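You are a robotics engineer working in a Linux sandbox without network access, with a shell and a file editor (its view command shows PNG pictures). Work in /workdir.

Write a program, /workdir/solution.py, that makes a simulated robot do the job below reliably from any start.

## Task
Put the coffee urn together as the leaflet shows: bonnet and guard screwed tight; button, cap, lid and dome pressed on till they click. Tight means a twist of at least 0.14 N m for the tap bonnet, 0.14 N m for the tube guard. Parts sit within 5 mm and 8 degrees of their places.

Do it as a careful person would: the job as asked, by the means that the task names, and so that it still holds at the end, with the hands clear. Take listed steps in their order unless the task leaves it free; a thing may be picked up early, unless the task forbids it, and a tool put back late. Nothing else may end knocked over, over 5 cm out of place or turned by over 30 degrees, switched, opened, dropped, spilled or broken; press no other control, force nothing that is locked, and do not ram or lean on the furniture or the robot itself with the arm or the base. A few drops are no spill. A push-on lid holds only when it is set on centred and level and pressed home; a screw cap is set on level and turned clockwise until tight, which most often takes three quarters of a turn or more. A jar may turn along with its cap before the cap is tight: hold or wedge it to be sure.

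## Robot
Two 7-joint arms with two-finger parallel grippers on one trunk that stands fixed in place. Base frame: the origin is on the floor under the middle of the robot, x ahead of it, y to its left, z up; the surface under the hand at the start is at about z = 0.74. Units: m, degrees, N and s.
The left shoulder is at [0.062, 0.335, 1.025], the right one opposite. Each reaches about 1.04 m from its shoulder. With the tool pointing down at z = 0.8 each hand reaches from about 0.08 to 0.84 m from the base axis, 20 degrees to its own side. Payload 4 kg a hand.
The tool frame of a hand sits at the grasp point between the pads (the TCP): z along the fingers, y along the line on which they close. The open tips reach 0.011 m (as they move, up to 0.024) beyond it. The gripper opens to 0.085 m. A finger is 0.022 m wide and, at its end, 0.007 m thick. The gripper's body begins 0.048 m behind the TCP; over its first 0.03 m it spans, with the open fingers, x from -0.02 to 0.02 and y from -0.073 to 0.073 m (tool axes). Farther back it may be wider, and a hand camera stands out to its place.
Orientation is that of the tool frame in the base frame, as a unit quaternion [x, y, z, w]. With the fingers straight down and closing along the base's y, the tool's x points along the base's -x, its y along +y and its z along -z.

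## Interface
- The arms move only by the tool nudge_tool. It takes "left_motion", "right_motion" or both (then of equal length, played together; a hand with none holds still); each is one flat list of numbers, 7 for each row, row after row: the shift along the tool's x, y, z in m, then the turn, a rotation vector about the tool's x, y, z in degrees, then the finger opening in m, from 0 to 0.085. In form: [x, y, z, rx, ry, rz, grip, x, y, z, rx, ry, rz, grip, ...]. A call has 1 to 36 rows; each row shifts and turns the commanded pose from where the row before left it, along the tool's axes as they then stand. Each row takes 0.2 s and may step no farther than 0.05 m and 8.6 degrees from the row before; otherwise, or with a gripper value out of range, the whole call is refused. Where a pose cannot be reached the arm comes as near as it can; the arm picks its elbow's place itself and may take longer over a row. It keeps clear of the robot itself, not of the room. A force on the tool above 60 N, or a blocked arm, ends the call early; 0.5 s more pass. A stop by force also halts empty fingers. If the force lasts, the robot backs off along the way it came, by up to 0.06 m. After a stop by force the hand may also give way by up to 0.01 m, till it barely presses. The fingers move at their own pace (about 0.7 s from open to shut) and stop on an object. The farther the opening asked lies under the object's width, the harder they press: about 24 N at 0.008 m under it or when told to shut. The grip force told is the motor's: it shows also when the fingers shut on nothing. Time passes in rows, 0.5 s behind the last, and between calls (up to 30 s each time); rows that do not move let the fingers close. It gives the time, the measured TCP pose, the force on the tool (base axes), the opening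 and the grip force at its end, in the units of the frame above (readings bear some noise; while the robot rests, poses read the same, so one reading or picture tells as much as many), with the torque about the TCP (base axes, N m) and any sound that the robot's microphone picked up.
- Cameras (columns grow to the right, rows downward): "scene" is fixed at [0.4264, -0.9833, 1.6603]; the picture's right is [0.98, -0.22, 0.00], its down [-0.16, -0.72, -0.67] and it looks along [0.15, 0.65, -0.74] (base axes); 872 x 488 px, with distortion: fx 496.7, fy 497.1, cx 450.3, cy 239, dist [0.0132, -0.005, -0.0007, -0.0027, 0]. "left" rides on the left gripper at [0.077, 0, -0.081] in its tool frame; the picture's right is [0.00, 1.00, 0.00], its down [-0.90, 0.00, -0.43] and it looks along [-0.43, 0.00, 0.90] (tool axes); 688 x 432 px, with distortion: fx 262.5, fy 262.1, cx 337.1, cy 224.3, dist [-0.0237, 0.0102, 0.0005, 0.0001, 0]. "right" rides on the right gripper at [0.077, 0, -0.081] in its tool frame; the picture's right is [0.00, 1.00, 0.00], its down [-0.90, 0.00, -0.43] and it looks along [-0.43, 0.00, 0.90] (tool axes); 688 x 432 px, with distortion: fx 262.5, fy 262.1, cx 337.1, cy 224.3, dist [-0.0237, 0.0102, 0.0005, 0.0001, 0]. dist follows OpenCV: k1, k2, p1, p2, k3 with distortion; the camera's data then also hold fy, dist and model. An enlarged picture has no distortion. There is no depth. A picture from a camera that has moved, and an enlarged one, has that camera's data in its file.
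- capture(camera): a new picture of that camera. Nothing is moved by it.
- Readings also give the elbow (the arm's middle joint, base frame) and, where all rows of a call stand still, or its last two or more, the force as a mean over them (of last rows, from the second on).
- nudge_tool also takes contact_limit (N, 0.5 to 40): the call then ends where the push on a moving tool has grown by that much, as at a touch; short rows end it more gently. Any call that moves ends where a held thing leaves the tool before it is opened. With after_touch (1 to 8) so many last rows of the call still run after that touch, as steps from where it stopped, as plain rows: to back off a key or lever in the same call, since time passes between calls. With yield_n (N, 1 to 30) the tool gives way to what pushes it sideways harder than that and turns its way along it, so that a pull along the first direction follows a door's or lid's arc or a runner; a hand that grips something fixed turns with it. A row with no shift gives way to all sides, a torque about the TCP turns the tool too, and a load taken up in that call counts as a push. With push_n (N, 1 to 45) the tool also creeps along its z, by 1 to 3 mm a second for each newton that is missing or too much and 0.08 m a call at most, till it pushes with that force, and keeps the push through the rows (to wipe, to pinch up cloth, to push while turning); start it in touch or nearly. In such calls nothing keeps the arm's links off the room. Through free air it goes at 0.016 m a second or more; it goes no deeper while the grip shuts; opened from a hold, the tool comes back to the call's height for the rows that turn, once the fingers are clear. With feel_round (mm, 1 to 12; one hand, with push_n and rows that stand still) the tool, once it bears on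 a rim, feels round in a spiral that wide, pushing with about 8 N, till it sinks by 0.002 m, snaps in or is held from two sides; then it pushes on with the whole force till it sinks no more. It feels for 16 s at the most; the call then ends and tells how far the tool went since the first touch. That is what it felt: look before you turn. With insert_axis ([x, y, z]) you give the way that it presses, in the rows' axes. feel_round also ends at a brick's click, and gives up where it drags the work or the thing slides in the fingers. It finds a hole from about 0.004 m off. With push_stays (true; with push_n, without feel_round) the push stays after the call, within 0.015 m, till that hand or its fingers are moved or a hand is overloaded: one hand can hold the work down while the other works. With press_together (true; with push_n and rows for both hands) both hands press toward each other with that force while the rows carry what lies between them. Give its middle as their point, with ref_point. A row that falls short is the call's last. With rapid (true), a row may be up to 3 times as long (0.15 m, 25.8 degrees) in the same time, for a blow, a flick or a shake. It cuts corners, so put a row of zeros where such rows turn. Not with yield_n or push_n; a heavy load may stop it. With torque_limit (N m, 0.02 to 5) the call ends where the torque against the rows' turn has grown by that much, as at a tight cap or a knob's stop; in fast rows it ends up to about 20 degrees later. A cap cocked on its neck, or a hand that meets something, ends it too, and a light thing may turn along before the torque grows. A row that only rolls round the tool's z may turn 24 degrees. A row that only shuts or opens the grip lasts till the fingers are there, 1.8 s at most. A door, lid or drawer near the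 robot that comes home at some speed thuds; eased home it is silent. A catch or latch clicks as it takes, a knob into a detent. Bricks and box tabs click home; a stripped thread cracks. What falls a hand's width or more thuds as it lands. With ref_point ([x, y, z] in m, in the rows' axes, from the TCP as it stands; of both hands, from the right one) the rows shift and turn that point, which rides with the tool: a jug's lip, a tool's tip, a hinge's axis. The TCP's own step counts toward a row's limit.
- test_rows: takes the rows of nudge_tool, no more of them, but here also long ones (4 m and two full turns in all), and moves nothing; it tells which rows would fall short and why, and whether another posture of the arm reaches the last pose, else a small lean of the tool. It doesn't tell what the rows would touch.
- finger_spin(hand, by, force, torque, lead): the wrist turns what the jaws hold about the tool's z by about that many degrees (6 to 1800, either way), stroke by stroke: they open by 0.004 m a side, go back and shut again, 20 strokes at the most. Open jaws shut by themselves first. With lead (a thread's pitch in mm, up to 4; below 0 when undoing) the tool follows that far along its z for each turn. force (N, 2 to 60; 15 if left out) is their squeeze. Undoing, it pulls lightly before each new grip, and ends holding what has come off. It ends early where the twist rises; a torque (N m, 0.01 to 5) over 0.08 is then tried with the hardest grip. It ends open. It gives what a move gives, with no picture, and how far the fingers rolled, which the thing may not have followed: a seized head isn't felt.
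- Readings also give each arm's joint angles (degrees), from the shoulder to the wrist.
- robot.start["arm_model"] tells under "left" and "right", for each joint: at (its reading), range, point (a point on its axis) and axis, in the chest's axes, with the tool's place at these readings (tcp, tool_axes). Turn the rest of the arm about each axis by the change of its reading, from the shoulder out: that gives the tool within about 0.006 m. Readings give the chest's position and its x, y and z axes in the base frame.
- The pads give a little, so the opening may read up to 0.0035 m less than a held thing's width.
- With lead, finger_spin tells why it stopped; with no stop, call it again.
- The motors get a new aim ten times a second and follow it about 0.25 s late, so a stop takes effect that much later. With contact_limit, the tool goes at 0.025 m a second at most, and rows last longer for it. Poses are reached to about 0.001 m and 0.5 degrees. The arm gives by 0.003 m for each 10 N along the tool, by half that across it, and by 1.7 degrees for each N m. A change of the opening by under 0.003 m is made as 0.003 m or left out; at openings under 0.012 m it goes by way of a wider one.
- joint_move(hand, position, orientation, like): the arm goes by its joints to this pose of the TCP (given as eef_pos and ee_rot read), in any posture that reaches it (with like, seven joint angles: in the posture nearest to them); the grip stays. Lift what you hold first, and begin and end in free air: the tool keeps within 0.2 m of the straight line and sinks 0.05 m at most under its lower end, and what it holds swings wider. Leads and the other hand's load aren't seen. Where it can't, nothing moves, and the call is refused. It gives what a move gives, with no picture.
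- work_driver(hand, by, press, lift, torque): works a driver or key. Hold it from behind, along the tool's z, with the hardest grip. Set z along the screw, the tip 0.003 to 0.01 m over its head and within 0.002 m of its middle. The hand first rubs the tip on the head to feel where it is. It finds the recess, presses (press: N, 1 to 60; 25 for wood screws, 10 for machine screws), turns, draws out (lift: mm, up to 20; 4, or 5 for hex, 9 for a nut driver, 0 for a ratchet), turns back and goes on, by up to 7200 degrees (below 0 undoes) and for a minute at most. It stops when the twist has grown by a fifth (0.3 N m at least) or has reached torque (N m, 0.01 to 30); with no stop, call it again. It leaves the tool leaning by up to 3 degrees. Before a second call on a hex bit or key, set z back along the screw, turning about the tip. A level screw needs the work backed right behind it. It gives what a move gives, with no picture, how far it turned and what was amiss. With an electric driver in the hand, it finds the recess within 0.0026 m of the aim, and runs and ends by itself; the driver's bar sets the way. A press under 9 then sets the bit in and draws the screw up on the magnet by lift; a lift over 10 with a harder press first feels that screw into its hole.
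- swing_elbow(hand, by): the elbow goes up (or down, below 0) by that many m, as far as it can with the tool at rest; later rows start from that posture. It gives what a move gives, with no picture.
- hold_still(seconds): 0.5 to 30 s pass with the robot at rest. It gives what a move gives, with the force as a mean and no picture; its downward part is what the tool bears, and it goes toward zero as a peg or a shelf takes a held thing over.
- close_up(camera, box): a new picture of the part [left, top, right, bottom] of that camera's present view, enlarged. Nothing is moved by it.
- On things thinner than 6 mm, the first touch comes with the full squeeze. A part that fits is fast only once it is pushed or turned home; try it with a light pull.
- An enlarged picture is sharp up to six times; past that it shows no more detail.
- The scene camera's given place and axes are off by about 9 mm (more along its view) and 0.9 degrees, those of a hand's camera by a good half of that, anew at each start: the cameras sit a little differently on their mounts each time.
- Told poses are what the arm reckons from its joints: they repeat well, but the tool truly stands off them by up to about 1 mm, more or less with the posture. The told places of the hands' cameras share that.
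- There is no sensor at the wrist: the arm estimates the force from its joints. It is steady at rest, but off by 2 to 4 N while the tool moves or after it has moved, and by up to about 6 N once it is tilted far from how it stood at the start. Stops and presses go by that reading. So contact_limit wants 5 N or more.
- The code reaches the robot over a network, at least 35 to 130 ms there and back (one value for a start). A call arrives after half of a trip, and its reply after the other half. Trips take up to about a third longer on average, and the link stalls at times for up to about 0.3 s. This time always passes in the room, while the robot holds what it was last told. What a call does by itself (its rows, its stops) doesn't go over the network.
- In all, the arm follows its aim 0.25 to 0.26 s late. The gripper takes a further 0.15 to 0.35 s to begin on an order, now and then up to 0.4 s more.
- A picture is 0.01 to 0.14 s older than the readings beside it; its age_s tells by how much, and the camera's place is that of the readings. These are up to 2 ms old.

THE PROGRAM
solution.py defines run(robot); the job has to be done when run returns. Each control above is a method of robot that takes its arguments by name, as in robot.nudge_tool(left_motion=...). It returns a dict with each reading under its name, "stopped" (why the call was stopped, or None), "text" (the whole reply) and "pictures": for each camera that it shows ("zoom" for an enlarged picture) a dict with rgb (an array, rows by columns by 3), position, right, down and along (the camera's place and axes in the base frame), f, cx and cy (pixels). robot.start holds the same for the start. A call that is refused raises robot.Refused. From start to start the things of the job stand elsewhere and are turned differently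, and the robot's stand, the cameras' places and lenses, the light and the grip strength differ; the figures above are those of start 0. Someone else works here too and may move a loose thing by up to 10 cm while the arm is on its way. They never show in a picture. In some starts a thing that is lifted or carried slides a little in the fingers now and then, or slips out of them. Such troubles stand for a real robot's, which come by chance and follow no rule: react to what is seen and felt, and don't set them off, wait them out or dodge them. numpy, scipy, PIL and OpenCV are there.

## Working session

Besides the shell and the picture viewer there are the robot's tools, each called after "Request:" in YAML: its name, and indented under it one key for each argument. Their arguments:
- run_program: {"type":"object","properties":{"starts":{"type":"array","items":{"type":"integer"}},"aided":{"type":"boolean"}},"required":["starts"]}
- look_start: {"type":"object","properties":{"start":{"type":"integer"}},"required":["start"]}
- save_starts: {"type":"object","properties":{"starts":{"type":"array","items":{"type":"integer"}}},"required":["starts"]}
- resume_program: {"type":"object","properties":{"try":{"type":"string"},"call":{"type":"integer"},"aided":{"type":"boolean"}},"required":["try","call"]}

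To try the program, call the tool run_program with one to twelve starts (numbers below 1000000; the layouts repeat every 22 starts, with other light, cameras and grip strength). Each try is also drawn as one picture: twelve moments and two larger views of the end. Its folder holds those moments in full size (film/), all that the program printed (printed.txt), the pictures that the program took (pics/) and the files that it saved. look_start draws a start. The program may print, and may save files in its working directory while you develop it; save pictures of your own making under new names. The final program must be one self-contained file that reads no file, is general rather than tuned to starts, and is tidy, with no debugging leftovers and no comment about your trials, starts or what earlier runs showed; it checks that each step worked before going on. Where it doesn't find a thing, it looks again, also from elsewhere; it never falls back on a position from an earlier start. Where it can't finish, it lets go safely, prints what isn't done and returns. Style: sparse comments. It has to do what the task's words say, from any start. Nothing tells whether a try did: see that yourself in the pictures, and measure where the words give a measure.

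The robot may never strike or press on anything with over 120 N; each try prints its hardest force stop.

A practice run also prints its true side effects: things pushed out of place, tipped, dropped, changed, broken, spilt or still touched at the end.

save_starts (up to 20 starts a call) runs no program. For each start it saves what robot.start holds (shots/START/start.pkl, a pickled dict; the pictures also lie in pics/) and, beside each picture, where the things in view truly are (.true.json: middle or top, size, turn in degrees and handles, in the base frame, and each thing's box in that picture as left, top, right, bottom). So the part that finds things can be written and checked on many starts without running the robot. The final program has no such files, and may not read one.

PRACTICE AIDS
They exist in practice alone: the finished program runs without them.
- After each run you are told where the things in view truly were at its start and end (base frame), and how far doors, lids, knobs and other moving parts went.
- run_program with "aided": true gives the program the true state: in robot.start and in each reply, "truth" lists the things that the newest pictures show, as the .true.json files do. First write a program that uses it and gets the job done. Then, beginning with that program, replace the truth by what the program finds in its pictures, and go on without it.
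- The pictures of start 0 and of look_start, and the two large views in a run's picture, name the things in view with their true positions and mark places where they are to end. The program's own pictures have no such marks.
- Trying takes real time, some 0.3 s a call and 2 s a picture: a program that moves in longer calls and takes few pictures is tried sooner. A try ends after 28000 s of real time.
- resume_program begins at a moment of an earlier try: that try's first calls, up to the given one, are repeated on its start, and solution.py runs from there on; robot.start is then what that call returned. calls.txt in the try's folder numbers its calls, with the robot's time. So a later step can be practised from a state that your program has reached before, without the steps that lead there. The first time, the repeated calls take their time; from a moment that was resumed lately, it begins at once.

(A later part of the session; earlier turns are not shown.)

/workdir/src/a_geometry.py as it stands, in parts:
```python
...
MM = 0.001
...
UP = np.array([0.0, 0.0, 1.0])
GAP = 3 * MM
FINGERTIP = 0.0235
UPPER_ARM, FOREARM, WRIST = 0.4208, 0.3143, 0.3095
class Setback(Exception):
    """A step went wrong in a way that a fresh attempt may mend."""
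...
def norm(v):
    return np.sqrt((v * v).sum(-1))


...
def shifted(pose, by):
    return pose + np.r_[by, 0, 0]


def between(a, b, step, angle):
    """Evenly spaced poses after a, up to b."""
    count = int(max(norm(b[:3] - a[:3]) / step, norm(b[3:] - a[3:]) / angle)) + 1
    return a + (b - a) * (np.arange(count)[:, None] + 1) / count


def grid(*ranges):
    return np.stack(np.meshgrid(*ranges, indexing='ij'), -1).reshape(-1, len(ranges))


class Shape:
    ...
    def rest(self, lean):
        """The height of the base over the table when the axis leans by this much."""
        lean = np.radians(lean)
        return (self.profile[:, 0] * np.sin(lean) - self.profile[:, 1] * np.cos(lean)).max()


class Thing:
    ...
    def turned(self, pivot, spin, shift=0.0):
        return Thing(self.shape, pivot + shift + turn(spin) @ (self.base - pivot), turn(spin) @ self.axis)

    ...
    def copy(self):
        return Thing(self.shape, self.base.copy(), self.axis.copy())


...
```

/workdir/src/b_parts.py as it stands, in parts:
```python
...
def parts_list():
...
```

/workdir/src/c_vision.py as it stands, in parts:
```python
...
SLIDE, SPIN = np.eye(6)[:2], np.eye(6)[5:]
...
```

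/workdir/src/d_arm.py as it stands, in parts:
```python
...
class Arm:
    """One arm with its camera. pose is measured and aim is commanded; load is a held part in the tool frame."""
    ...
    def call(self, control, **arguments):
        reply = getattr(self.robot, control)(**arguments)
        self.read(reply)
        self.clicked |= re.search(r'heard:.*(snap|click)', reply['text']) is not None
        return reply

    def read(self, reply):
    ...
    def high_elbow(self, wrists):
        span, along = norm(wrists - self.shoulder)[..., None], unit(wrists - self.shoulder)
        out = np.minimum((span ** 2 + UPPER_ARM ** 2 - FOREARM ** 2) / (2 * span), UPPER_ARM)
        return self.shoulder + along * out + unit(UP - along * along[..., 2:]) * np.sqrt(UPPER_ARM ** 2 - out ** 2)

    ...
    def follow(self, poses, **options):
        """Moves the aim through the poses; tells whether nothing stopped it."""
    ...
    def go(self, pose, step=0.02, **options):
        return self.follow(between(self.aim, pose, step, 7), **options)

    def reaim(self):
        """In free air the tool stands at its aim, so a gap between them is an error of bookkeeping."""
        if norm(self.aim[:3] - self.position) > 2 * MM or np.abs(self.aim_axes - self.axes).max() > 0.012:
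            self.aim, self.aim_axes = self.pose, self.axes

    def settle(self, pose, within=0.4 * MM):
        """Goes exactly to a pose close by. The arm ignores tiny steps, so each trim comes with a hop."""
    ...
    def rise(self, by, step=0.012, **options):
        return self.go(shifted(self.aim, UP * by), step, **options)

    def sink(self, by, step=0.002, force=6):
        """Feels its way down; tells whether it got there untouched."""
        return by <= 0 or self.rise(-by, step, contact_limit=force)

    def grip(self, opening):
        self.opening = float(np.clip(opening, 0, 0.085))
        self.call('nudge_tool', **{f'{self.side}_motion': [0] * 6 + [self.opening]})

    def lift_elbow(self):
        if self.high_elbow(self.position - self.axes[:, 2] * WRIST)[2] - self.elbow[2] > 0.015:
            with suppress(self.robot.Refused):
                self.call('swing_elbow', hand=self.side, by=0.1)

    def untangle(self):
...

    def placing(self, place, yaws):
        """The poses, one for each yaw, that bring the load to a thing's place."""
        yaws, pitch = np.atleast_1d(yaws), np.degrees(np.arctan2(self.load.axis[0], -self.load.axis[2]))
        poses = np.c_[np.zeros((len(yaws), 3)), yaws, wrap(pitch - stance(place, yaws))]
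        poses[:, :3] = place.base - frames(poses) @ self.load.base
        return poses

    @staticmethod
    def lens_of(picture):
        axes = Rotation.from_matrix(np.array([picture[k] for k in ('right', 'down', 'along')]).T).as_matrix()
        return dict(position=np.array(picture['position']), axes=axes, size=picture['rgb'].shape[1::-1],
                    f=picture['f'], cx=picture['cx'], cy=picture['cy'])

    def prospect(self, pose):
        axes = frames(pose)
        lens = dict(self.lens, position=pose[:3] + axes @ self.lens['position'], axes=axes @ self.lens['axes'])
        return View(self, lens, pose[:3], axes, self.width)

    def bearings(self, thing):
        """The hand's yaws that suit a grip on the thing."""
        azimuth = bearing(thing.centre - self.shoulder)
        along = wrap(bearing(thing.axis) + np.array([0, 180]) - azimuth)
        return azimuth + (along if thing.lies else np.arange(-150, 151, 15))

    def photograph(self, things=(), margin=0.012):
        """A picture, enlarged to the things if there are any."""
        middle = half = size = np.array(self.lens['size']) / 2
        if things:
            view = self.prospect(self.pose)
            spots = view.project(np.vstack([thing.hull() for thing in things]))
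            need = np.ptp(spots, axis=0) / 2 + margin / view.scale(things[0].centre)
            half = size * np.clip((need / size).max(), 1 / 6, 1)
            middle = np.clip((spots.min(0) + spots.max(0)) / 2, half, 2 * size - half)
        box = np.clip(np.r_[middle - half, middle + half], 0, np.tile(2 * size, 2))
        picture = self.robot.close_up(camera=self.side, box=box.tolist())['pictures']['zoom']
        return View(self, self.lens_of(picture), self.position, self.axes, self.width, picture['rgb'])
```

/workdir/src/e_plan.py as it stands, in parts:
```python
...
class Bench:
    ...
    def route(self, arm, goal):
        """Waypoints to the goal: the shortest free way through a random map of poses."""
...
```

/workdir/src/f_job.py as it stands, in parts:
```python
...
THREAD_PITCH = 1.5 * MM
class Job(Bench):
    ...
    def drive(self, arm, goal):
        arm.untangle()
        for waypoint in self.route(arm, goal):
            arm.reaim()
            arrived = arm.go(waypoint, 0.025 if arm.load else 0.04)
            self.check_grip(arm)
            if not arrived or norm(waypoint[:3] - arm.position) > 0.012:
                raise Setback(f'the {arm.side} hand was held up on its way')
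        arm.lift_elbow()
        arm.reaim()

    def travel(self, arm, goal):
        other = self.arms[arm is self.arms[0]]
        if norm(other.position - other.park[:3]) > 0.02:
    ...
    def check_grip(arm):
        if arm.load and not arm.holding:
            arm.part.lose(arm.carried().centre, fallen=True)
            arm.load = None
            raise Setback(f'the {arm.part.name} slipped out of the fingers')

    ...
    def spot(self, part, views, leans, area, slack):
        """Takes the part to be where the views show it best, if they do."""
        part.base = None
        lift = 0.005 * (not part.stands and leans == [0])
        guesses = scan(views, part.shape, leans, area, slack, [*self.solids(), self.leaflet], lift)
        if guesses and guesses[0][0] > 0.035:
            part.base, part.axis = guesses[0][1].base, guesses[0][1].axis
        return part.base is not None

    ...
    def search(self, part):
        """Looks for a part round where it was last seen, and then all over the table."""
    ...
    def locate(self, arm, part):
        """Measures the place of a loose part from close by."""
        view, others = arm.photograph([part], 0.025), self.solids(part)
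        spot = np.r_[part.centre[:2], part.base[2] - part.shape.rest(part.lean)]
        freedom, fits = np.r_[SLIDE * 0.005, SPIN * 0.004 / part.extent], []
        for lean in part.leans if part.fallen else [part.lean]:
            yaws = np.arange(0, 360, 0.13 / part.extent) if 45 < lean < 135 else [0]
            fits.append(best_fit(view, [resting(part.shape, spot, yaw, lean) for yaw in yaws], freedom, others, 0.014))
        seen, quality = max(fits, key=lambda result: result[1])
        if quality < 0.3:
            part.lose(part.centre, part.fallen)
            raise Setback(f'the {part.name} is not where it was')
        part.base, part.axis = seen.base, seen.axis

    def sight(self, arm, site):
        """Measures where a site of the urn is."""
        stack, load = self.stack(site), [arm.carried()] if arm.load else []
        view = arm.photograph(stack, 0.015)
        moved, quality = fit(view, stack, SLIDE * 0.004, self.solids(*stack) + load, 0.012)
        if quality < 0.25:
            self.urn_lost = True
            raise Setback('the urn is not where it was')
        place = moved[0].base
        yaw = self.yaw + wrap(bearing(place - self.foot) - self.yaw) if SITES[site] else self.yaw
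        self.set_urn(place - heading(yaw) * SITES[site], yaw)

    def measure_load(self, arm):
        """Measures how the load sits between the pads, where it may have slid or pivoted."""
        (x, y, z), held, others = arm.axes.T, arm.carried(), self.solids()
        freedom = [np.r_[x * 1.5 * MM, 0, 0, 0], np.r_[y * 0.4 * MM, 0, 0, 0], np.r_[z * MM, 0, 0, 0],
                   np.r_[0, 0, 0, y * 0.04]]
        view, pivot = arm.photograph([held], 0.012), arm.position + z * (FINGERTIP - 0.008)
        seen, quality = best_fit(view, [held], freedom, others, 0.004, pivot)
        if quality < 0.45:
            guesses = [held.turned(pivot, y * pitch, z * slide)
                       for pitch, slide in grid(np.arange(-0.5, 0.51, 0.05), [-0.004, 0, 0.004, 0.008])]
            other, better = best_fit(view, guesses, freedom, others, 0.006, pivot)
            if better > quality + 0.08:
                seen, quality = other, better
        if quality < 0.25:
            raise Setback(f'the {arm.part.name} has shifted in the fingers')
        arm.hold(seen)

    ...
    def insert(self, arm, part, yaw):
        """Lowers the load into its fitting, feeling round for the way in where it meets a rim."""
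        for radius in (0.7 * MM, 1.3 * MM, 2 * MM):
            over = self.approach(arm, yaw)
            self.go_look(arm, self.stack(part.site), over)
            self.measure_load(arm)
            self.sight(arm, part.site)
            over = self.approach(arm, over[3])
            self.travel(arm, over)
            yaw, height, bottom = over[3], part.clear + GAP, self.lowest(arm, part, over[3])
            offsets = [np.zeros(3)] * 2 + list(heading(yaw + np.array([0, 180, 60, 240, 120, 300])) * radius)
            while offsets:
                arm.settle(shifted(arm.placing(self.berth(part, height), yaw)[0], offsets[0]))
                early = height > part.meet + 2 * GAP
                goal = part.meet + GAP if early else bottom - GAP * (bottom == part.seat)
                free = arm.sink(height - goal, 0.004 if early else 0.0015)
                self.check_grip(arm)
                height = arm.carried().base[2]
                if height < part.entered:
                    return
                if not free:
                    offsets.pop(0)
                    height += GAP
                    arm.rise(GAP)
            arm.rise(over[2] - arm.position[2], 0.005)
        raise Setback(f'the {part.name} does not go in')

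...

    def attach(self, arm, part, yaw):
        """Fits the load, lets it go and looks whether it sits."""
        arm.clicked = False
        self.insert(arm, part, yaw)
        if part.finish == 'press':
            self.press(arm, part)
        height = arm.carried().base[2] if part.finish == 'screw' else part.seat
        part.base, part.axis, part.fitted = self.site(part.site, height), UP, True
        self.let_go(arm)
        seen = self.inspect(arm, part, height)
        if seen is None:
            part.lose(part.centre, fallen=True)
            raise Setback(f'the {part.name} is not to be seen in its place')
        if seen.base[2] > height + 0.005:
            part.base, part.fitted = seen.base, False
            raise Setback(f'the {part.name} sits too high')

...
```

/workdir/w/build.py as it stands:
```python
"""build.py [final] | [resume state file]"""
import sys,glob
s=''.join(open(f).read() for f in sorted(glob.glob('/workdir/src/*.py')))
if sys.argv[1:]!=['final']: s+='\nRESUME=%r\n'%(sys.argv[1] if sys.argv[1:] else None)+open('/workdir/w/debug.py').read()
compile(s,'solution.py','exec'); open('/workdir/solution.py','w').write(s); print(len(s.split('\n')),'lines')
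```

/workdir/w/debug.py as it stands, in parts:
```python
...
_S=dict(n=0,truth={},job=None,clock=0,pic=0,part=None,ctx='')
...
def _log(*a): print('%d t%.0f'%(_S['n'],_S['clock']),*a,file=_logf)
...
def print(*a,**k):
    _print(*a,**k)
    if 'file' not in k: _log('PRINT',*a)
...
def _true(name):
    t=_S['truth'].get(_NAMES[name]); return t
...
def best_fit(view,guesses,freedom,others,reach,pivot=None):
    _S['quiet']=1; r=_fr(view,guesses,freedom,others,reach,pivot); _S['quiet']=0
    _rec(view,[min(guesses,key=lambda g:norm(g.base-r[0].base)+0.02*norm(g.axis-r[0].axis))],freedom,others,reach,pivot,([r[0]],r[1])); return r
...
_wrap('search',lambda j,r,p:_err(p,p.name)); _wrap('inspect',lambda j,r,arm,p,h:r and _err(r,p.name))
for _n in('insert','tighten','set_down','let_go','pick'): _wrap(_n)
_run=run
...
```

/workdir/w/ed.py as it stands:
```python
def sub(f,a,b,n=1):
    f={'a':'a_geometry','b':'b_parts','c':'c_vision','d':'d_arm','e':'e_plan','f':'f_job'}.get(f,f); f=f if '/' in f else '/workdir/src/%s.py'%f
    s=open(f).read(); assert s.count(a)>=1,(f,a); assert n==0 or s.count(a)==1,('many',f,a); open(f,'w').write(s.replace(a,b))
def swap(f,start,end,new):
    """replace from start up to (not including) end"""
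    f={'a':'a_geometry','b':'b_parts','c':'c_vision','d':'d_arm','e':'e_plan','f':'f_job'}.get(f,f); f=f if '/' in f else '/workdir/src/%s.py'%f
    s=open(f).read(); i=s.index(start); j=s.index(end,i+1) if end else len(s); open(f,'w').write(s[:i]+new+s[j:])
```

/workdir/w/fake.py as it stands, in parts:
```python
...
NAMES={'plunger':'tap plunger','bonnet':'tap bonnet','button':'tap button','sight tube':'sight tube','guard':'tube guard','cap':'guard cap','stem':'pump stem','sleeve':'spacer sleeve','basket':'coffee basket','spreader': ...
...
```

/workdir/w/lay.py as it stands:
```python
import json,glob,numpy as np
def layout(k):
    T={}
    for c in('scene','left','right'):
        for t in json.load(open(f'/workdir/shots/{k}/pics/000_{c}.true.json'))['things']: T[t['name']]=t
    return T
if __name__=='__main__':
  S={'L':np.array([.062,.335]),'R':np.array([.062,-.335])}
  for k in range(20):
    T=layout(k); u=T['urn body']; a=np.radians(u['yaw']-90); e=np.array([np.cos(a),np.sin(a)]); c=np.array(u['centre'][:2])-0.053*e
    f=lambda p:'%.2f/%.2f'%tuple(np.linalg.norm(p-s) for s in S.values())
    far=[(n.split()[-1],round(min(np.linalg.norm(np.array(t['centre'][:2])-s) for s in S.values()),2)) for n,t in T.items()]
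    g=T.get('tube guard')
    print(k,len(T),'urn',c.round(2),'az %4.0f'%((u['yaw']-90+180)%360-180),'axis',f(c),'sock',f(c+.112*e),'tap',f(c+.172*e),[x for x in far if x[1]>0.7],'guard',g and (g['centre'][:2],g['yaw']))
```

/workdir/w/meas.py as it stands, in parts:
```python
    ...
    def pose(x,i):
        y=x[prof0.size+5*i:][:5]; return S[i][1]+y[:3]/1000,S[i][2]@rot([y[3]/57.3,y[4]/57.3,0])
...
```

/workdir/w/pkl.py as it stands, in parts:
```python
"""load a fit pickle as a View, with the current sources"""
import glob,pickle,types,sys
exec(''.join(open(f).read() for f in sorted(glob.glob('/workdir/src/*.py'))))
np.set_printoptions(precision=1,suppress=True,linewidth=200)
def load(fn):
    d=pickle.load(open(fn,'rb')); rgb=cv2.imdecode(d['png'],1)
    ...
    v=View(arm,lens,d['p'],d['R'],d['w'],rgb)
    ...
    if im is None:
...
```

```bash
cd /workdir && python3 - <<'E'
exec(open('/workdir/w/ed.py').read())
swap('f',"    @staticmethod\n    def screw(arm, part, sweep):","    def attach(self, arm, part, yaw):",'''    @staticmethod
    def gauge(arm, part, pose):
        """The height of the part's base, felt by a touch on its top, from a pose with the fingers round it."""
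        def height():
            return (arm.position + arm.axes @ [-0.011, 0, FINGERTIP])[2] - part.shape.height

        above = shifted(arm.pose, UP * (part.entered + GAP - height()))
        arm.go(above, 0.012)
        arm.grip(0.014)
        before, felt = np.inf, height()
        while before - felt > 0.7 * MM and felt > part.seat - 0.005:
            arm.sink(felt - part.seat + 0.004, 0.0015)
            before = height()
            arm.rise(-2 * MM)
            felt = height()
        arm.go(above, 0.012)
        arm.grip(part.width + 0.010)
        arm.go(pose, 0.008, contact_limit=8)
        return felt

    def screw(self, arm, part, sweep):
        """Turns the part until it is down and a further turn, or several firm twists, bring it no lower."""
        helix, angles, height = sweep.copy(), sweep[0, 3] - sweep[:, 3], np.inf
        helix[:, 2] -= THREAD_PITCH * angles / 360 + 0.7 * MM * np.minimum(angles / 15, 1)
        for _ in range(8):
            effort = 0
            while effort < 330:
                if arm.aim[3] < helix[-4, 3] or not effort:
                    arm.follow(sweep[sweep[:, 3] > arm.aim[3] + 0.1][::-1])
                    arm.settle(sweep[0], 0.8 * MM)
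                arm.grip(part.width - 0.009)
                if not arm.holding:
                    return False
                before = arm.aim[3]
                free = arm.follow(helix[helix[:, 3] < before - 3], torque_limit=0.4)
                effort += before - arm.aim[3] + 75 * (not free)
                arm.grip(part.width + 0.010)
            arm.follow(sweep[sweep[:, 3] > arm.aim[3] + 0.1][::-1])
            before, height = height, self.gauge(arm, part, sweep[0])
            if before - height < THREAD_PITCH / 3:
                return abs(height - part.seat) < 2.5 * MM
        return False

''')
sub('f','''        for waypoint in self.route(arm, goal):
            arm.reaim()
            arrived = arm.go(waypoint, 0.025 if arm.load else 0.04)
            self.check_grip(arm)
            if not arrived or norm(waypoint[:3] - arm.position) > 0.012:
                raise Setback(f'the {arm.side} hand was held up on its way')
        arm.lift_elbow()
        arm.reaim()
''','''        arm.reaim()
        for waypoint in self.route(arm, goal):
            for stage in between(arm.aim, waypoint, 0.4, 50):
                arrived = arm.go(stage, 0.025 if arm.load else 0.04) and norm(stage[:3] - arm.position) < 0.012
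                self.check_grip(arm)
                arm.lift_elbow()
                arm.reaim()
                if not arrived:
                    raise Setback(f'the {arm.side} hand was held up on its way')
''')
sub('d','''        if self.high_elbow(self.position - self.axes[:, 2] * WRIST)[2] - self.elbow[2] > 0.015:
            with suppress(self.robot.Refused):
                self.call('swing_elbow', hand=self.side, by=0.1)
''','''        sag = float(self.high_elbow(self.position - self.axes[:, 2] * WRIST)[2] - self.elbow[2])
        if sag > 0.015:
            with suppress(self.robot.Refused):
                self.call('swing_elbow', hand=self.side, by=min(sag + 0.02, 0.3))
''')
sub('f',"freedom, fits = np.r_[SLIDE * 0.005, SPIN * 0.004 / part.extent], []","freedom, fits = np.r_[np.eye(6)[:3] * [[0.005], [0.005], [0.0008]], SPIN * 0.004 / part.extent], []")
sub('f',"        part.base, part.axis = seen.base, seen.axis\n\n    def sight","        part.base, part.axis = np.r_[seen.base[:2], spot[2] + part.shape.rest(seen.lean)], seen.axis\n\n    def sight")
sub('/workdir/w/debug.py',"for _n in('insert',","_g=Job.gauge\ndef _gauge(arm,part,pose):\n    h=_g(arm,part,pose); t=_true(part.name); _log('GAUGE',part.name,'%.2f'%((h-part.seat)*1000),'tilt %.0f'%pose[4]); return h\nJob.gauge=staticmethod(_gauge)\nfor _n in('insert',")
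E
cat w/t_load.py; cat w/t_survey.py; ls runs/*/survey.pkl
```

```text
exec(open('/workdir/w/pkl.py').read())
exec([l for l in open('/workdir/w/fake.py') if l.startswith('NAMES')][0])
P={p.name.split()[-1]:p for p in parts_list()}
for fn in sys.argv[1:]:
    v,th,ot,out,d=load(fn); G=P[fn.split('_')[-3]]; held=Thing(G.shape,th[0].base,th[0].axis); t=d['truth'][NAMES[G.name]]
    x,y,z=d['R'].T; s=fn[5:-17]
    for zz in (1,4):
        fr=[np.r_[x*1.5*MM,0,0,0],np.r_[y*0.4*MM,0,0,0],np.r_[held.axis*zz*MM,0,0,0],np.r_[0,0,0,y*0.04]]
        b,q=best_fit(v,[held.turned(held.base,[0,0,0],held.axis*k*MM) for k in ((0,) if zz==1 else (-6,-3,0,3))],fr,ot,0.004,d['pivot'])
        s+=' | q%.2f %s %.1f'%(q,(b.centre-t['centre'])*1000,b.lean)
    print(s,t['tilt'],d['f'])
import sys,glob,pickle,time; sys.path.insert(0,'/workdir/w')
exec(''.join(open(f).read() for f in sorted(glob.glob('/workdir/src/[a-c]_*.py'))))
from dev import sheet
np.set_printoptions(precision=3,suppress=True,linewidth=170)
NAMES={'plunger':'tap plunger','bonnet':'tap bonnet','button':'tap button','sight tube':'sight tube','guard':'tube guard','cap':'guard cap','stem':'pump stem','sleeve':'spacer sleeve','basket':'coffee basket','spreader':'spreader plate','lid':'urn lid','dome':'lid dome'}
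class A:
    def __init__(s): s.mount=np.zeros(6); s.calibrated=False
def load(f):
    D=pickle.load(open(f,'rb')); T={}; arms={'left':A(),'right':A()}; V=[]
    for d in D:
        T.update({t['name']:t for t in d['truth']}); p=d['pic']
        K=np.array([[p['f'],0,p['cx']],[0,p['fy'],p['cy']],[0,0,1]]); K2=K.copy();K2[1,1]=p['f']
        rgb=cv2.undistort(p['rgb'],K,np.array(p['dist'],float),None,K2)
        lens=dict(position=np.array(p['position']),axes=Rotation.from_matrix(np.array([p['right'],p['down'],p['along']]).T).as_matrix(),f=p['f'],cx=p['cx'],cy=p['cy'],size=(688,432))
        V.append(View(arms[d['side']],lens,d['p'],d['R'],d['w'],rgb))
    return list(arms.values()),V,T
def paint(v,things,extra=(),s=1):
    im=cv2.resize(cv2.cvtColor(v.rgb,4),None,fx=s,fy=s); im[cv2.resize(v.open,None,fx=s,fy=s,interpolation=0)==0]//=2
    for t in things:
        for q in v.project(t.outline(v.eye,4*v.scale(t.centre))[0]): cv2.circle(im,tuple(np.int32(np.clip(((q+.5)*s-.5),-999,9999)*16)),10,(255,0,255),-1,16,4)
    for P in extra:
        for q in v.project(P): cv2.circle(im,tuple(np.int32(np.clip(q*s,-999,9999))),3,(0,0,255),-1)
    return im
if __name__=='__main__':
  for f in sys.argv[1:]:
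    arms,V,T=load(f); t0=time.time(); area=find_table(V); t1=time.time(); foot,sc=find_urn(V,area); yaw=tap_bearing(V,foot); t2=time.time(); ls,leaf=find_leaflet(V,area); t3=time.time()
    u=T['urn body']; e=heading(u['yaw']-90.); c=np.array(u['centre'])-0.053*e
    print(f,area,'urn err',(foot-c)[:2]*1000,wrap(yaw-u['yaw']+90),'%.3f leaf %.2f'%(sc,ls),leaf.foot,round(bearing(leaf.axes[:,0])),'t %.1f %.1f %.1f'%(t1-t0,t2-t1,t3-t2))
    body=Thing(BODY,foot)
    for v in V: v.cover(body.hull()); v.cover(leaf.hull())
    P=parts_list(); s=''; N={p.name:p for p in P}; known=[body,leaf]; U=[]; area=area+[.006,-.006,.006,-.006]
    for group,slack in((('spreader','lid','basket','button','dome','cap'),0.007),(('sleeve','bonnet','sight tube','stem','guard','plunger'),0.0015)):
      for n in group:
        p=N[n]; t0=time.time(); g=scan(V,p.shape,[91.6] if p.name=='guard' else [0],area,slack,known,0.005*(p.name=='sight tube')); tc=np.array(T[NAMES[p.name]]['centre'])
        good=[x for x in g if norm(x[1].centre-tc)<0.02]; bad=[x for x in g if norm(x[1].centre-tc)>=0.02]
        s+=' %s %.0f/%.0f e%.0f%s|'%(p.name[:5],100*good[0][0] if good else 0,100*bad[0][0] if bad else 0,norm(good[0][1].centre-tc)*1000 if good else -1,' t%.0f'%(time.time()-t0) if time.time()-t0>1 else '')
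        p.base,p.axis=g[0][1].base,g[0][1].axis; known.append(p); U+=[p]*(n!='guard')
      calibrate(arms,V,U)
      for v in V:
        for p in U: v.cover(p.hull()) if p.shape.radius>0.03 and slack>0.005 else 0
    print(s)
    print('   cal',[np.r_[a.mount[:3]*1000,np.degrees(a.mount[3:])].round(1) for a in arms],np.array([norm(p.centre-T[NAMES[p.name]]['centre'])*1000 for p in U]).round(1))
  sheet([paint(v,P+[body,Thing(TAP,foot+heading(yaw)*.172)]+[Thing(HANDLE,foot+heading(yaw+s)*.08) for s in(-90,90)],[leaf.hull()])[:340] for v in V],'/workdir/w/m1.png',2100)
runs/011_start0/survey.pkl
runs/011_start1/survey.pkl
runs/011_start13/survey.pkl
runs/011_start14/survey.pkl
runs/011_start17/survey.pkl
runs/011_start19/survey.pkl
runs/011_start5/survey.pkl
runs/011_start9/survey.pkl
```

```bash
cd /workdir && python3 - <<'E'
exec(open('/workdir/w/ed.py').read())
sub('f',"helix[helix[:, 3] < before - 3]","helix[helix[:, 3] < before - 0.1]")
E
cat > w/t_load.py <<'E'
exec(open('/workdir/w/pkl.py').read())
exec([l for l in open('/workdir/w/fake.py') if l.startswith('NAMES')][0])
P={p.name.split()[-1]:p for p in parts_list()}
for name in sys.argv[1:]:
  R=[]
  for fn in sorted(glob.glob('/workdir/runs/019*/fits/*_%s_measure_load.pkl'%name)):
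    v,th,ot,out,d=load(fn); G=P[name]; held=Thing(G.shape,th[0].base,th[0].axis); t=d['truth'][NAMES[G.name]]
    x,y,z=d['R'].T; r=[]
    for zz,off in ((1,0),(3,0),(3,4),(3,-4)):
        h=held.turned(held.base,[0,0,0],held.axis*off*MM)
        fr=[np.r_[x*1.5*MM,0,0,0],np.r_[y*0.4*MM,0,0,0],np.r_[held.axis*zz*MM,0,0,0],np.r_[0,0,0,y*0.04]]
        b,q=best_fit(v,[h.turned(held.base,[0,0,0],held.axis*k*MM) for k in ((0,) if zz==1 else (-6,-4,-2,0,2,4))],fr,ot,0.004,d['pivot'])
        e=(b.centre-t['centre'])*1000
        r.append('%.1f/%.1f q%.2f'%(e@held.axis,norm(e-(e@held.axis)*held.axis),q))
    print(name,fn.split('/')[3][-1],' | '.join(r))
E
(python3 w/t_load.py plunger bonnet tube stem sleeve > /tmp/a.txt &  python3 w/t_load.py button guard cap basket lid dome > /tmp/b.txt; wait); cat /tmp/a.txt /tmp/b.txt | awk '{k=$1; n[k]++; if(n[k]<=4 || k=="stem") print}'
```

```text
plunger 0 -0.2/2.0 q0.61 | 1.9/1.0 q0.62 | 1.9/1.0 q0.62 | 0.3/1.8 q0.62
plunger 1 -0.5/1.4 q0.74 | 1.1/0.8 q0.76 | 1.1/0.8 q0.76 | -0.2/1.3 q0.74
plunger 2 0.4/2.2 q0.75 | 1.3/1.6 q0.76 | 1.3/1.6 q0.76 | 1.0/1.8 q0.76
plunger 3 0.7/0.5 q0.78 | 1.9/0.7 q0.79 | 2.2/0.9 q0.80 | 1.3/0.5 q0.79
bonnet 0 1.3/1.4 q0.61 | 1.6/1.3 q0.66 | 1.6/1.3 q0.66 | 1.4/1.4 q0.65
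bonnet 1 1.0/0.6 q0.63 | 1.4/0.9 q0.67 | 1.5/0.9 q0.67 | 1.3/0.8 q0.66
bonnet 2 1.3/2.4 q0.76 | 1.7/2.1 q0.79 | 1.8/2.0 q0.80 | 1.5/2.2 q0.78
bonnet 3 1.2/0.5 q0.77 | 1.6/0.9 q0.81 | 1.6/0.9 q0.81 | 1.5/0.8 q0.80
tube 0 0.0/1.4 q0.73 | 1.8/0.8 q0.74 | 1.8/0.8 q0.74 | 0.7/1.2 q0.73
tube 1 -0.1/1.1 q0.65 | -0.4/1.3 q0.65 | -0.4/1.3 q0.65 | -0.4/1.3 q0.65
tube 2 0.1/2.5 q0.57 | 1.5/1.7 q0.59 | 1.5/1.7 q0.59 | -0.3/4.7 q0.58
tube 3 0.3/0.7 q0.66 | 0.3/0.7 q0.66 | 0.3/0.7 q0.66 | 0.3/0.7 q0.66
stem 0 0.1/1.7 q0.69 | 1.2/1.3 q0.72 | 1.2/1.3 q0.72 | 0.3/1.6 q0.69
stem 1 0.6/0.9 q0.70 | 2.3/1.0 q0.71 | 2.3/1.0 q0.71 | 1.7/1.0 q0.71
stem 2 0.6/1.5 q0.72 | 1.2/1.2 q0.72 | 1.2/1.2 q0.72 | 1.2/1.2 q0.72
stem 3 0.5/0.6 q0.73 | 2.0/1.0 q0.73 | 2.0/1.0 q0.73 | 0.7/0.7 q0.73
stem 3 4.2/0.4 q0.63 | 0.9/0.4 q0.77 | 1.4/0.7 q0.76 | 0.9/0.4 q0.77
stem 3 2.9/1.2 q0.74 | 1.7/1.0 q0.77 | 1.7/1.0 q0.77 | 1.7/1.0 q0.77
stem 3 5.3/1.5 q0.60 | 1.6/1.0 q0.68 | 2.6/1.0 q0.67 | 1.2/1.1 q0.70
stem 3 5.1/2.1 q0.67 | 2.6/1.5 q0.75 | 2.6/1.5 q0.75 | 2.6/1.5 q0.75
stem 3 3.7/2.0 q0.73 | 2.0/1.6 q0.77 | 2.0/1.6 q0.77 | 2.0/1.6 q0.77
stem 3 3.9/1.5 q0.59 | 1.8/0.9 q0.67 | 2.1/1.0 q0.66 | 1.8/0.9 q0.67
stem 3 0.5/0.8 q0.75 | 1.1/1.0 q0.76 | 1.1/1.0 q0.76 | 0.8/0.9 q0.76
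stem 7 1.0/1.2 q0.70 | 4.2/0.8 q0.74 | 4.2/0.8 q0.74 | 2.4/1.1 q0.72
sleeve 0 1.7/1.5 q0.85 | 2.4/1.0 q0.89 | 2.5/0.9 q0.89 | 2.2/1.1 q0.88
sleeve 1 1.5/0.3 q0.81 | 2.4/0.8 q0.85 | 2.5/0.8 q0.85 | 2.2/0.6 q0.84
sleeve 2 2.1/1.4 q0.81 | 2.6/1.0 q0.85 | 2.7/1.0 q0.85 | 2.5/1.1 q0.84
sleeve 3 1.1/0.4 q0.82 | 1.6/0.8 q0.85 | 1.6/0.8 q0.85 | 1.5/0.7 q0.85
button 0 0.2/1.9 q0.75 | 0.4/1.8 q0.76 | 0.4/1.8 q0.76 | 0.4/1.8 q0.76
button 1 0.7/0.8 q0.78 | 0.7/0.9 q0.78 | 0.9/1.0 q0.78 | 0.7/0.9 q0.78
button 2 0.5/1.5 q0.79 | 0.8/1.3 q0.80 | 0.8/1.3 q0.80 | 0.7/1.3 q0.79
button 3 1.1/0.3 q0.75 | 1.3/0.4 q0.76 | 1.3/0.4 q0.76 | 1.3/0.4 q0.76
guard 0 -1.9/0.6 q0.62 | -1.5/0.5 q0.63 | -1.5/0.5 q0.63 | -1.9/0.5 q0.62
guard 0 -0.5/1.8 q0.53 | -0.0/1.6 q0.54 | -0.0/1.6 q0.54 | -0.6/1.8 q0.53
guard 1 0.9/0.3 q0.50 | 1.0/0.3 q0.50 | 1.0/0.3 q0.50 | 0.7/0.4 q0.49
guard 1 5.3/1.1 q0.47 | 4.5/1.0 q0.48 | 4.5/1.0 q0.48 | 4.5/1.0 q0.48
cap 0 0.8/1.7 q0.78 | 1.1/1.5 q0.79 | 1.2/1.5 q0.80 | 1.0/1.6 q0.79
cap 1 1.0/0.6 q0.80 | 1.2/0.7 q0.80 | 1.3/0.7 q0.80 | 1.1/0.6 q0.80
cap 2 0.8/2.2 q0.80 | 1.3/1.8 q0.82 | 1.3/1.8 q0.82 | 1.1/1.9 q0.82
cap 3 0.9/1.0 q0.79 | 1.2/1.2 q0.81 | 1.3/1.3 q0.81 | 1.1/1.2 q0.80
basket 0 1.2/1.6 q0.66 | 1.3/1.6 q0.66 | 1.3/1.6 q0.66 | 1.2/1.6 q0.66
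basket 1 0.9/0.6 q0.60 | 1.0/0.6 q0.61 | 1.0/0.6 q0.61 | 1.0/0.6 q0.61
basket 2 1.8/0.6 q0.62 | 2.1/0.5 q0.63 | 2.2/0.5 q0.63 | 2.1/0.5 q0.63
basket 3 0.9/0.5 q0.68 | 1.0/0.5 q0.69 | 1.0/0.5 q0.69 | 1.0/0.5 q0.68
lid 0 0.5/1.7 q0.61 | 0.5/1.7 q0.61 | 0.5/1.7 q0.61 | 0.5/1.7 q0.61
lid 1 -0.4/0.6 q0.62 | -0.4/0.6 q0.62 | -0.4/0.6 q0.62 | -0.4/0.6 q0.62
lid 1 0.4/0.9 q0.57 | 0.5/0.9 q0.58 | 0.5/0.9 q0.58 | 0.4/0.9 q0.58
lid 3 0.7/0.2 q0.62 | 0.8/0.2 q0.62 | 0.8/0.2 q0.62 | 0.7/0.2 q0.62
dome 0 -1.4/1.1 q0.85 | -1.5/1.1 q0.85 | -1.5/1.1 q0.85 | -1.6/1.2 q0.85
dome 1 -2.0/0.8 q0.66 | -2.2/0.8 q0.77 | -2.2/0.8 q0.77 | -2.4/0.8 q0.76
dome 3 -1.6/1.3 q0.83 | -1.9/1.2 q0.84 | -1.9/1.2 q0.84 | -1.9/1.2 q0.84
dome 7 -1.6/0.8 q0.77 | -1.8/0.9 q0.78 | -1.8/0.9 q0.78 | -1.8/0.9 q0.78
```

```bash
cd /workdir && python3 - <<'E'
exec(open('/workdir/w/ed.py').read())
swap('f',"        if quality < 0.45:\n            guesses = [held.turned(pivot, y * pitch","        if quality < 0.25:\n            raise Setback(f'the {arm.part.name} has shifted",'''        pitches = np.arange(-0.5, 0.51, 0.05) if quality < 0.45 else [0]
        guesses = [held.turned(pivot, y * pitch, -UP * slide) for pitch, slide in grid(pitches, np.arange(-2, 9, 2) * MM)]
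        slid, better = best_fit(view, guesses, freedom, others, 0.006, pivot)
        if better > quality + 0.06:
            seen, quality = slid, better
''')
sub('f',"        for radius in (0.7 * MM, 1.3 * MM, 2 * MM):\n","        for radius, slide in np.array([(0.7, 0), (1.3, 2), (2, 4)]) * MM:\n")
sub('f',"                if height < part.entered:\n","                if height < min(part.entered + slide, part.meet - 1.5 * MM):\n")
E
cat > w/ins.py <<'E'
"""per run: touches (height of base) during each insert"""
import re,sys
for fn in sys.argv[1:]:
    out=[];on=False
    for l in open(fn+'/log.txt'):
        m=re.search(r'> insert \w+ (?:sight )?(\w+)',l)
        if m: on=True; out.append(' '+m.group(1)[:4]+':')
        if '> let_go' in l or 'PRINT' in l: on=False
        m=re.search(r' b([\d.]+) .*force on the tool changed',l)
        if on and m: out[-1]+='%.0f,'%float(m.group(1))
    print(fn[5:],''.join(out))
E
python3 w/ins.py runs/019_start?
```

```text
019_start0  plun: bonn:100, butt: tube: guar:100, cap:178, stem: slee: bask:142, spre:184, lid:200, dome:229,
019_start1  plun:78, bonn:104,101, butt: tube: guar:101, cap:178, stem: slee: bask:142, spre:197,198,183, lid:201, dome:232,
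019_start2  plun:79, bonn:101, butt:120, tube:96, guar:108,109,102, cap:179, stem: slee: bask:143,
019_start3  plun:78, bonn:105,101, butt: tube:96, guar:109,109,109,102, cap:181, stem:73,73,73,73,73,73,73,73,72,72,72,72,72,72,72,72,74,74,75,74,74,74,74,75, stem:74,74,74,74,74,74,74,74,72,73,73,73,72,73,72,72,72,72,72,72,72,72,72,72, stem: slee: bask:142, spre:198,199,184, lid:201, dome:
019_start5 
019_start6  plun: bonn:105,101, butt: tube:95, guar: guar: guar: guar: guar: guar:
019_start7  plun:79, bonn:106,106,106,106,102, butt:120, tube:96, guar:102, cap:180, stem:68, slee: bask: spre:184, lid:200, dome:
```

```bash
cd /workdir && ls runs/019_start5/pics | head -30; cat runs/019_start5/pics/$(ls runs/019_start5/pics | grep json | sed -n 5p); grep -h "< survey" runs/019*/log.txt | sed 's/mounts.*//' | cut -c1-250; python3 - <<'E'
import pickle,glob
d=pickle.load(open(glob.glob('/workdir/runs/019_start5/state_*.pkl')[0],'rb')); print(d['parts'][0],d['foot'],d['yaw'],d['area'],d['leaflet'])
E
```

```text
000_left.json
000_left.png
000_right.json
000_right.png
000_scene.json
000_scene.png
001_left.json
001_left.png
002_right.json
002_right.png
003_zoom.json
003_zoom.png
004_zoom.json
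004_zoom.png
008_zoom.json
008_zoom.png
011_zoom.json
011_zoom.png
013_zoom.json
013_zoom.png
016_zoom.json
016_zoom.png
020_zoom.json
020_zoom.png
024_zoom.json
024_zoom.png
026_zoom.json
026_zoom.png
029_zoom.json
029_zoom.png
{"position": [0.3926, -0.2739, 1.1449], "right": [0.0021, 1.0, -0.0002], "down": [0.9023, -0.0018, 0.4312], "along": [0.4312, -0.0011, -0.9023], "f": 262.5, "cx": 337.1, "cy": 224.3, "fy": 262.1, "dist": [-0.0237, 0.0102, 0.0005, 0.0001, 0], "model": "radial", "age_s": 0.021}23 t37 < survey STATE 23 urn err [ 0.7 -4.5] -1.0 area [ 390. 1110. -885.  500.] plun:1 bonn:1 butt:1 sigh:1 guar:2 cap:1 stem:0 slee:1 bask:1 spre:1 lid:1 dome:1 
23 t34 < survey STATE 23 urn err [ 1.4 -2.5] 1.0 area [ 440. 1155. -745.  650.] plun:1 bonn:1 butt:1 sigh:1 guar:2 cap:1 stem:1 slee:1 bask:0 spre:2 lid:1 dome:1 
23 t37 < survey STATE 23 urn err [ 2.7 -6.3] -4.0 area [ 345. 1050. -735.  640.] plun:0 bonn:1 butt:1 sigh:1 guar:3 cap:1 stem:0 slee:0 bask:2 spre:1 lid:2 dome:1 
23 t36 < survey STATE 23 urn err [0.2 4.4] -1.0 area [ 340. 1050. -895.  490.] plun:1 bonn:1 butt:1 sigh:1 guar:2 cap:1 stem:1 slee:1 bask:2 spre:1 lid:1 dome:1 
23 t37 < survey STATE 23 urn err [-7.1 -1.3] 2.0 area [ 340. 1050. -750.  650.] plun:654 bonn:1 butt:2 sigh:2 guar:1 cap:1 stem:0 slee:2 bask:1 spre:2 lid:1 dome:1 
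23 t35 < survey STATE 23 urn err [2.3 2.5] 2.0 area [ 340. 1060. -905.  495.] plun:2 bonn:2 butt:3 sigh:2 guar:2 cap:2 stem:1 slee:2 bask:24 spre:2 lid:1 dome:2 
23 t36 < survey STATE 23 urn err [6.1 1.8] 0.0 area [ 390. 1095. -840.  535.] plun:0 bonn:1 butt:1 sigh:1 guar:1 cap:1 stem:0 slee:1 bask:2 spre:1 lid:1 dome:0 
(array([1.04515393, 0.08832713, 0.74      ]), array([0., 0., 1.]), False, False, None) [ 0.56  -0.095  0.74 ] 6.0 [ 0.34  1.05 -0.75  0.65] (array([ 0.816, -0.366,  0.74 ]), np.float64(-4.0))
```

```bash
cd /workdir && python3 - <<'E'
exec(open('/workdir/w/ed.py').read())
sub('f','''        lift = 0.005 * (not part.stands and leans == [0])
''','''        lift = 0.005 * (not part.stands and leans == [0])
        area = np.clip(area, np.repeat(self.area[::2] + 0.012, 2), np.repeat(self.area[1::2] - 0.012, 2))
''')
sub('/workdir/w/debug.py',"_g=Job.gauge\n","""_ph=Arm.photograph
def _photo(self,things=(),*a):
    v=_ph(self,things,*a)
    if not len(things): _S.setdefault('wide',[]).append(dict(side=self.side,png=cv2.imencode('.png',v.rgb)[1],told=v.told,f=v.f,middle=v.middle,p=self.position,R=self.axes,w=self.width,mount=self.mount,n=_S['n'],ctx=_S['ctx'])); _pk.dump((_S['wide'],_S['truth'] if _S['ctx']=='survey' else _S.get('truth0'),_S['truth']),open('wide.pkl','wb'))
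    if _S['ctx']=='survey': _S['truth0']=dict(_S['truth'])
    return v
Arm.photograph=_photo
_g=Job.gauge
""")
E
python3 w/build.py; free -m
```

```text
1641 lines
               total        used        free      shared  buff/cache   available
Mem:            3984         371        3402          13         437        3612
Swap:              0           0           0
```

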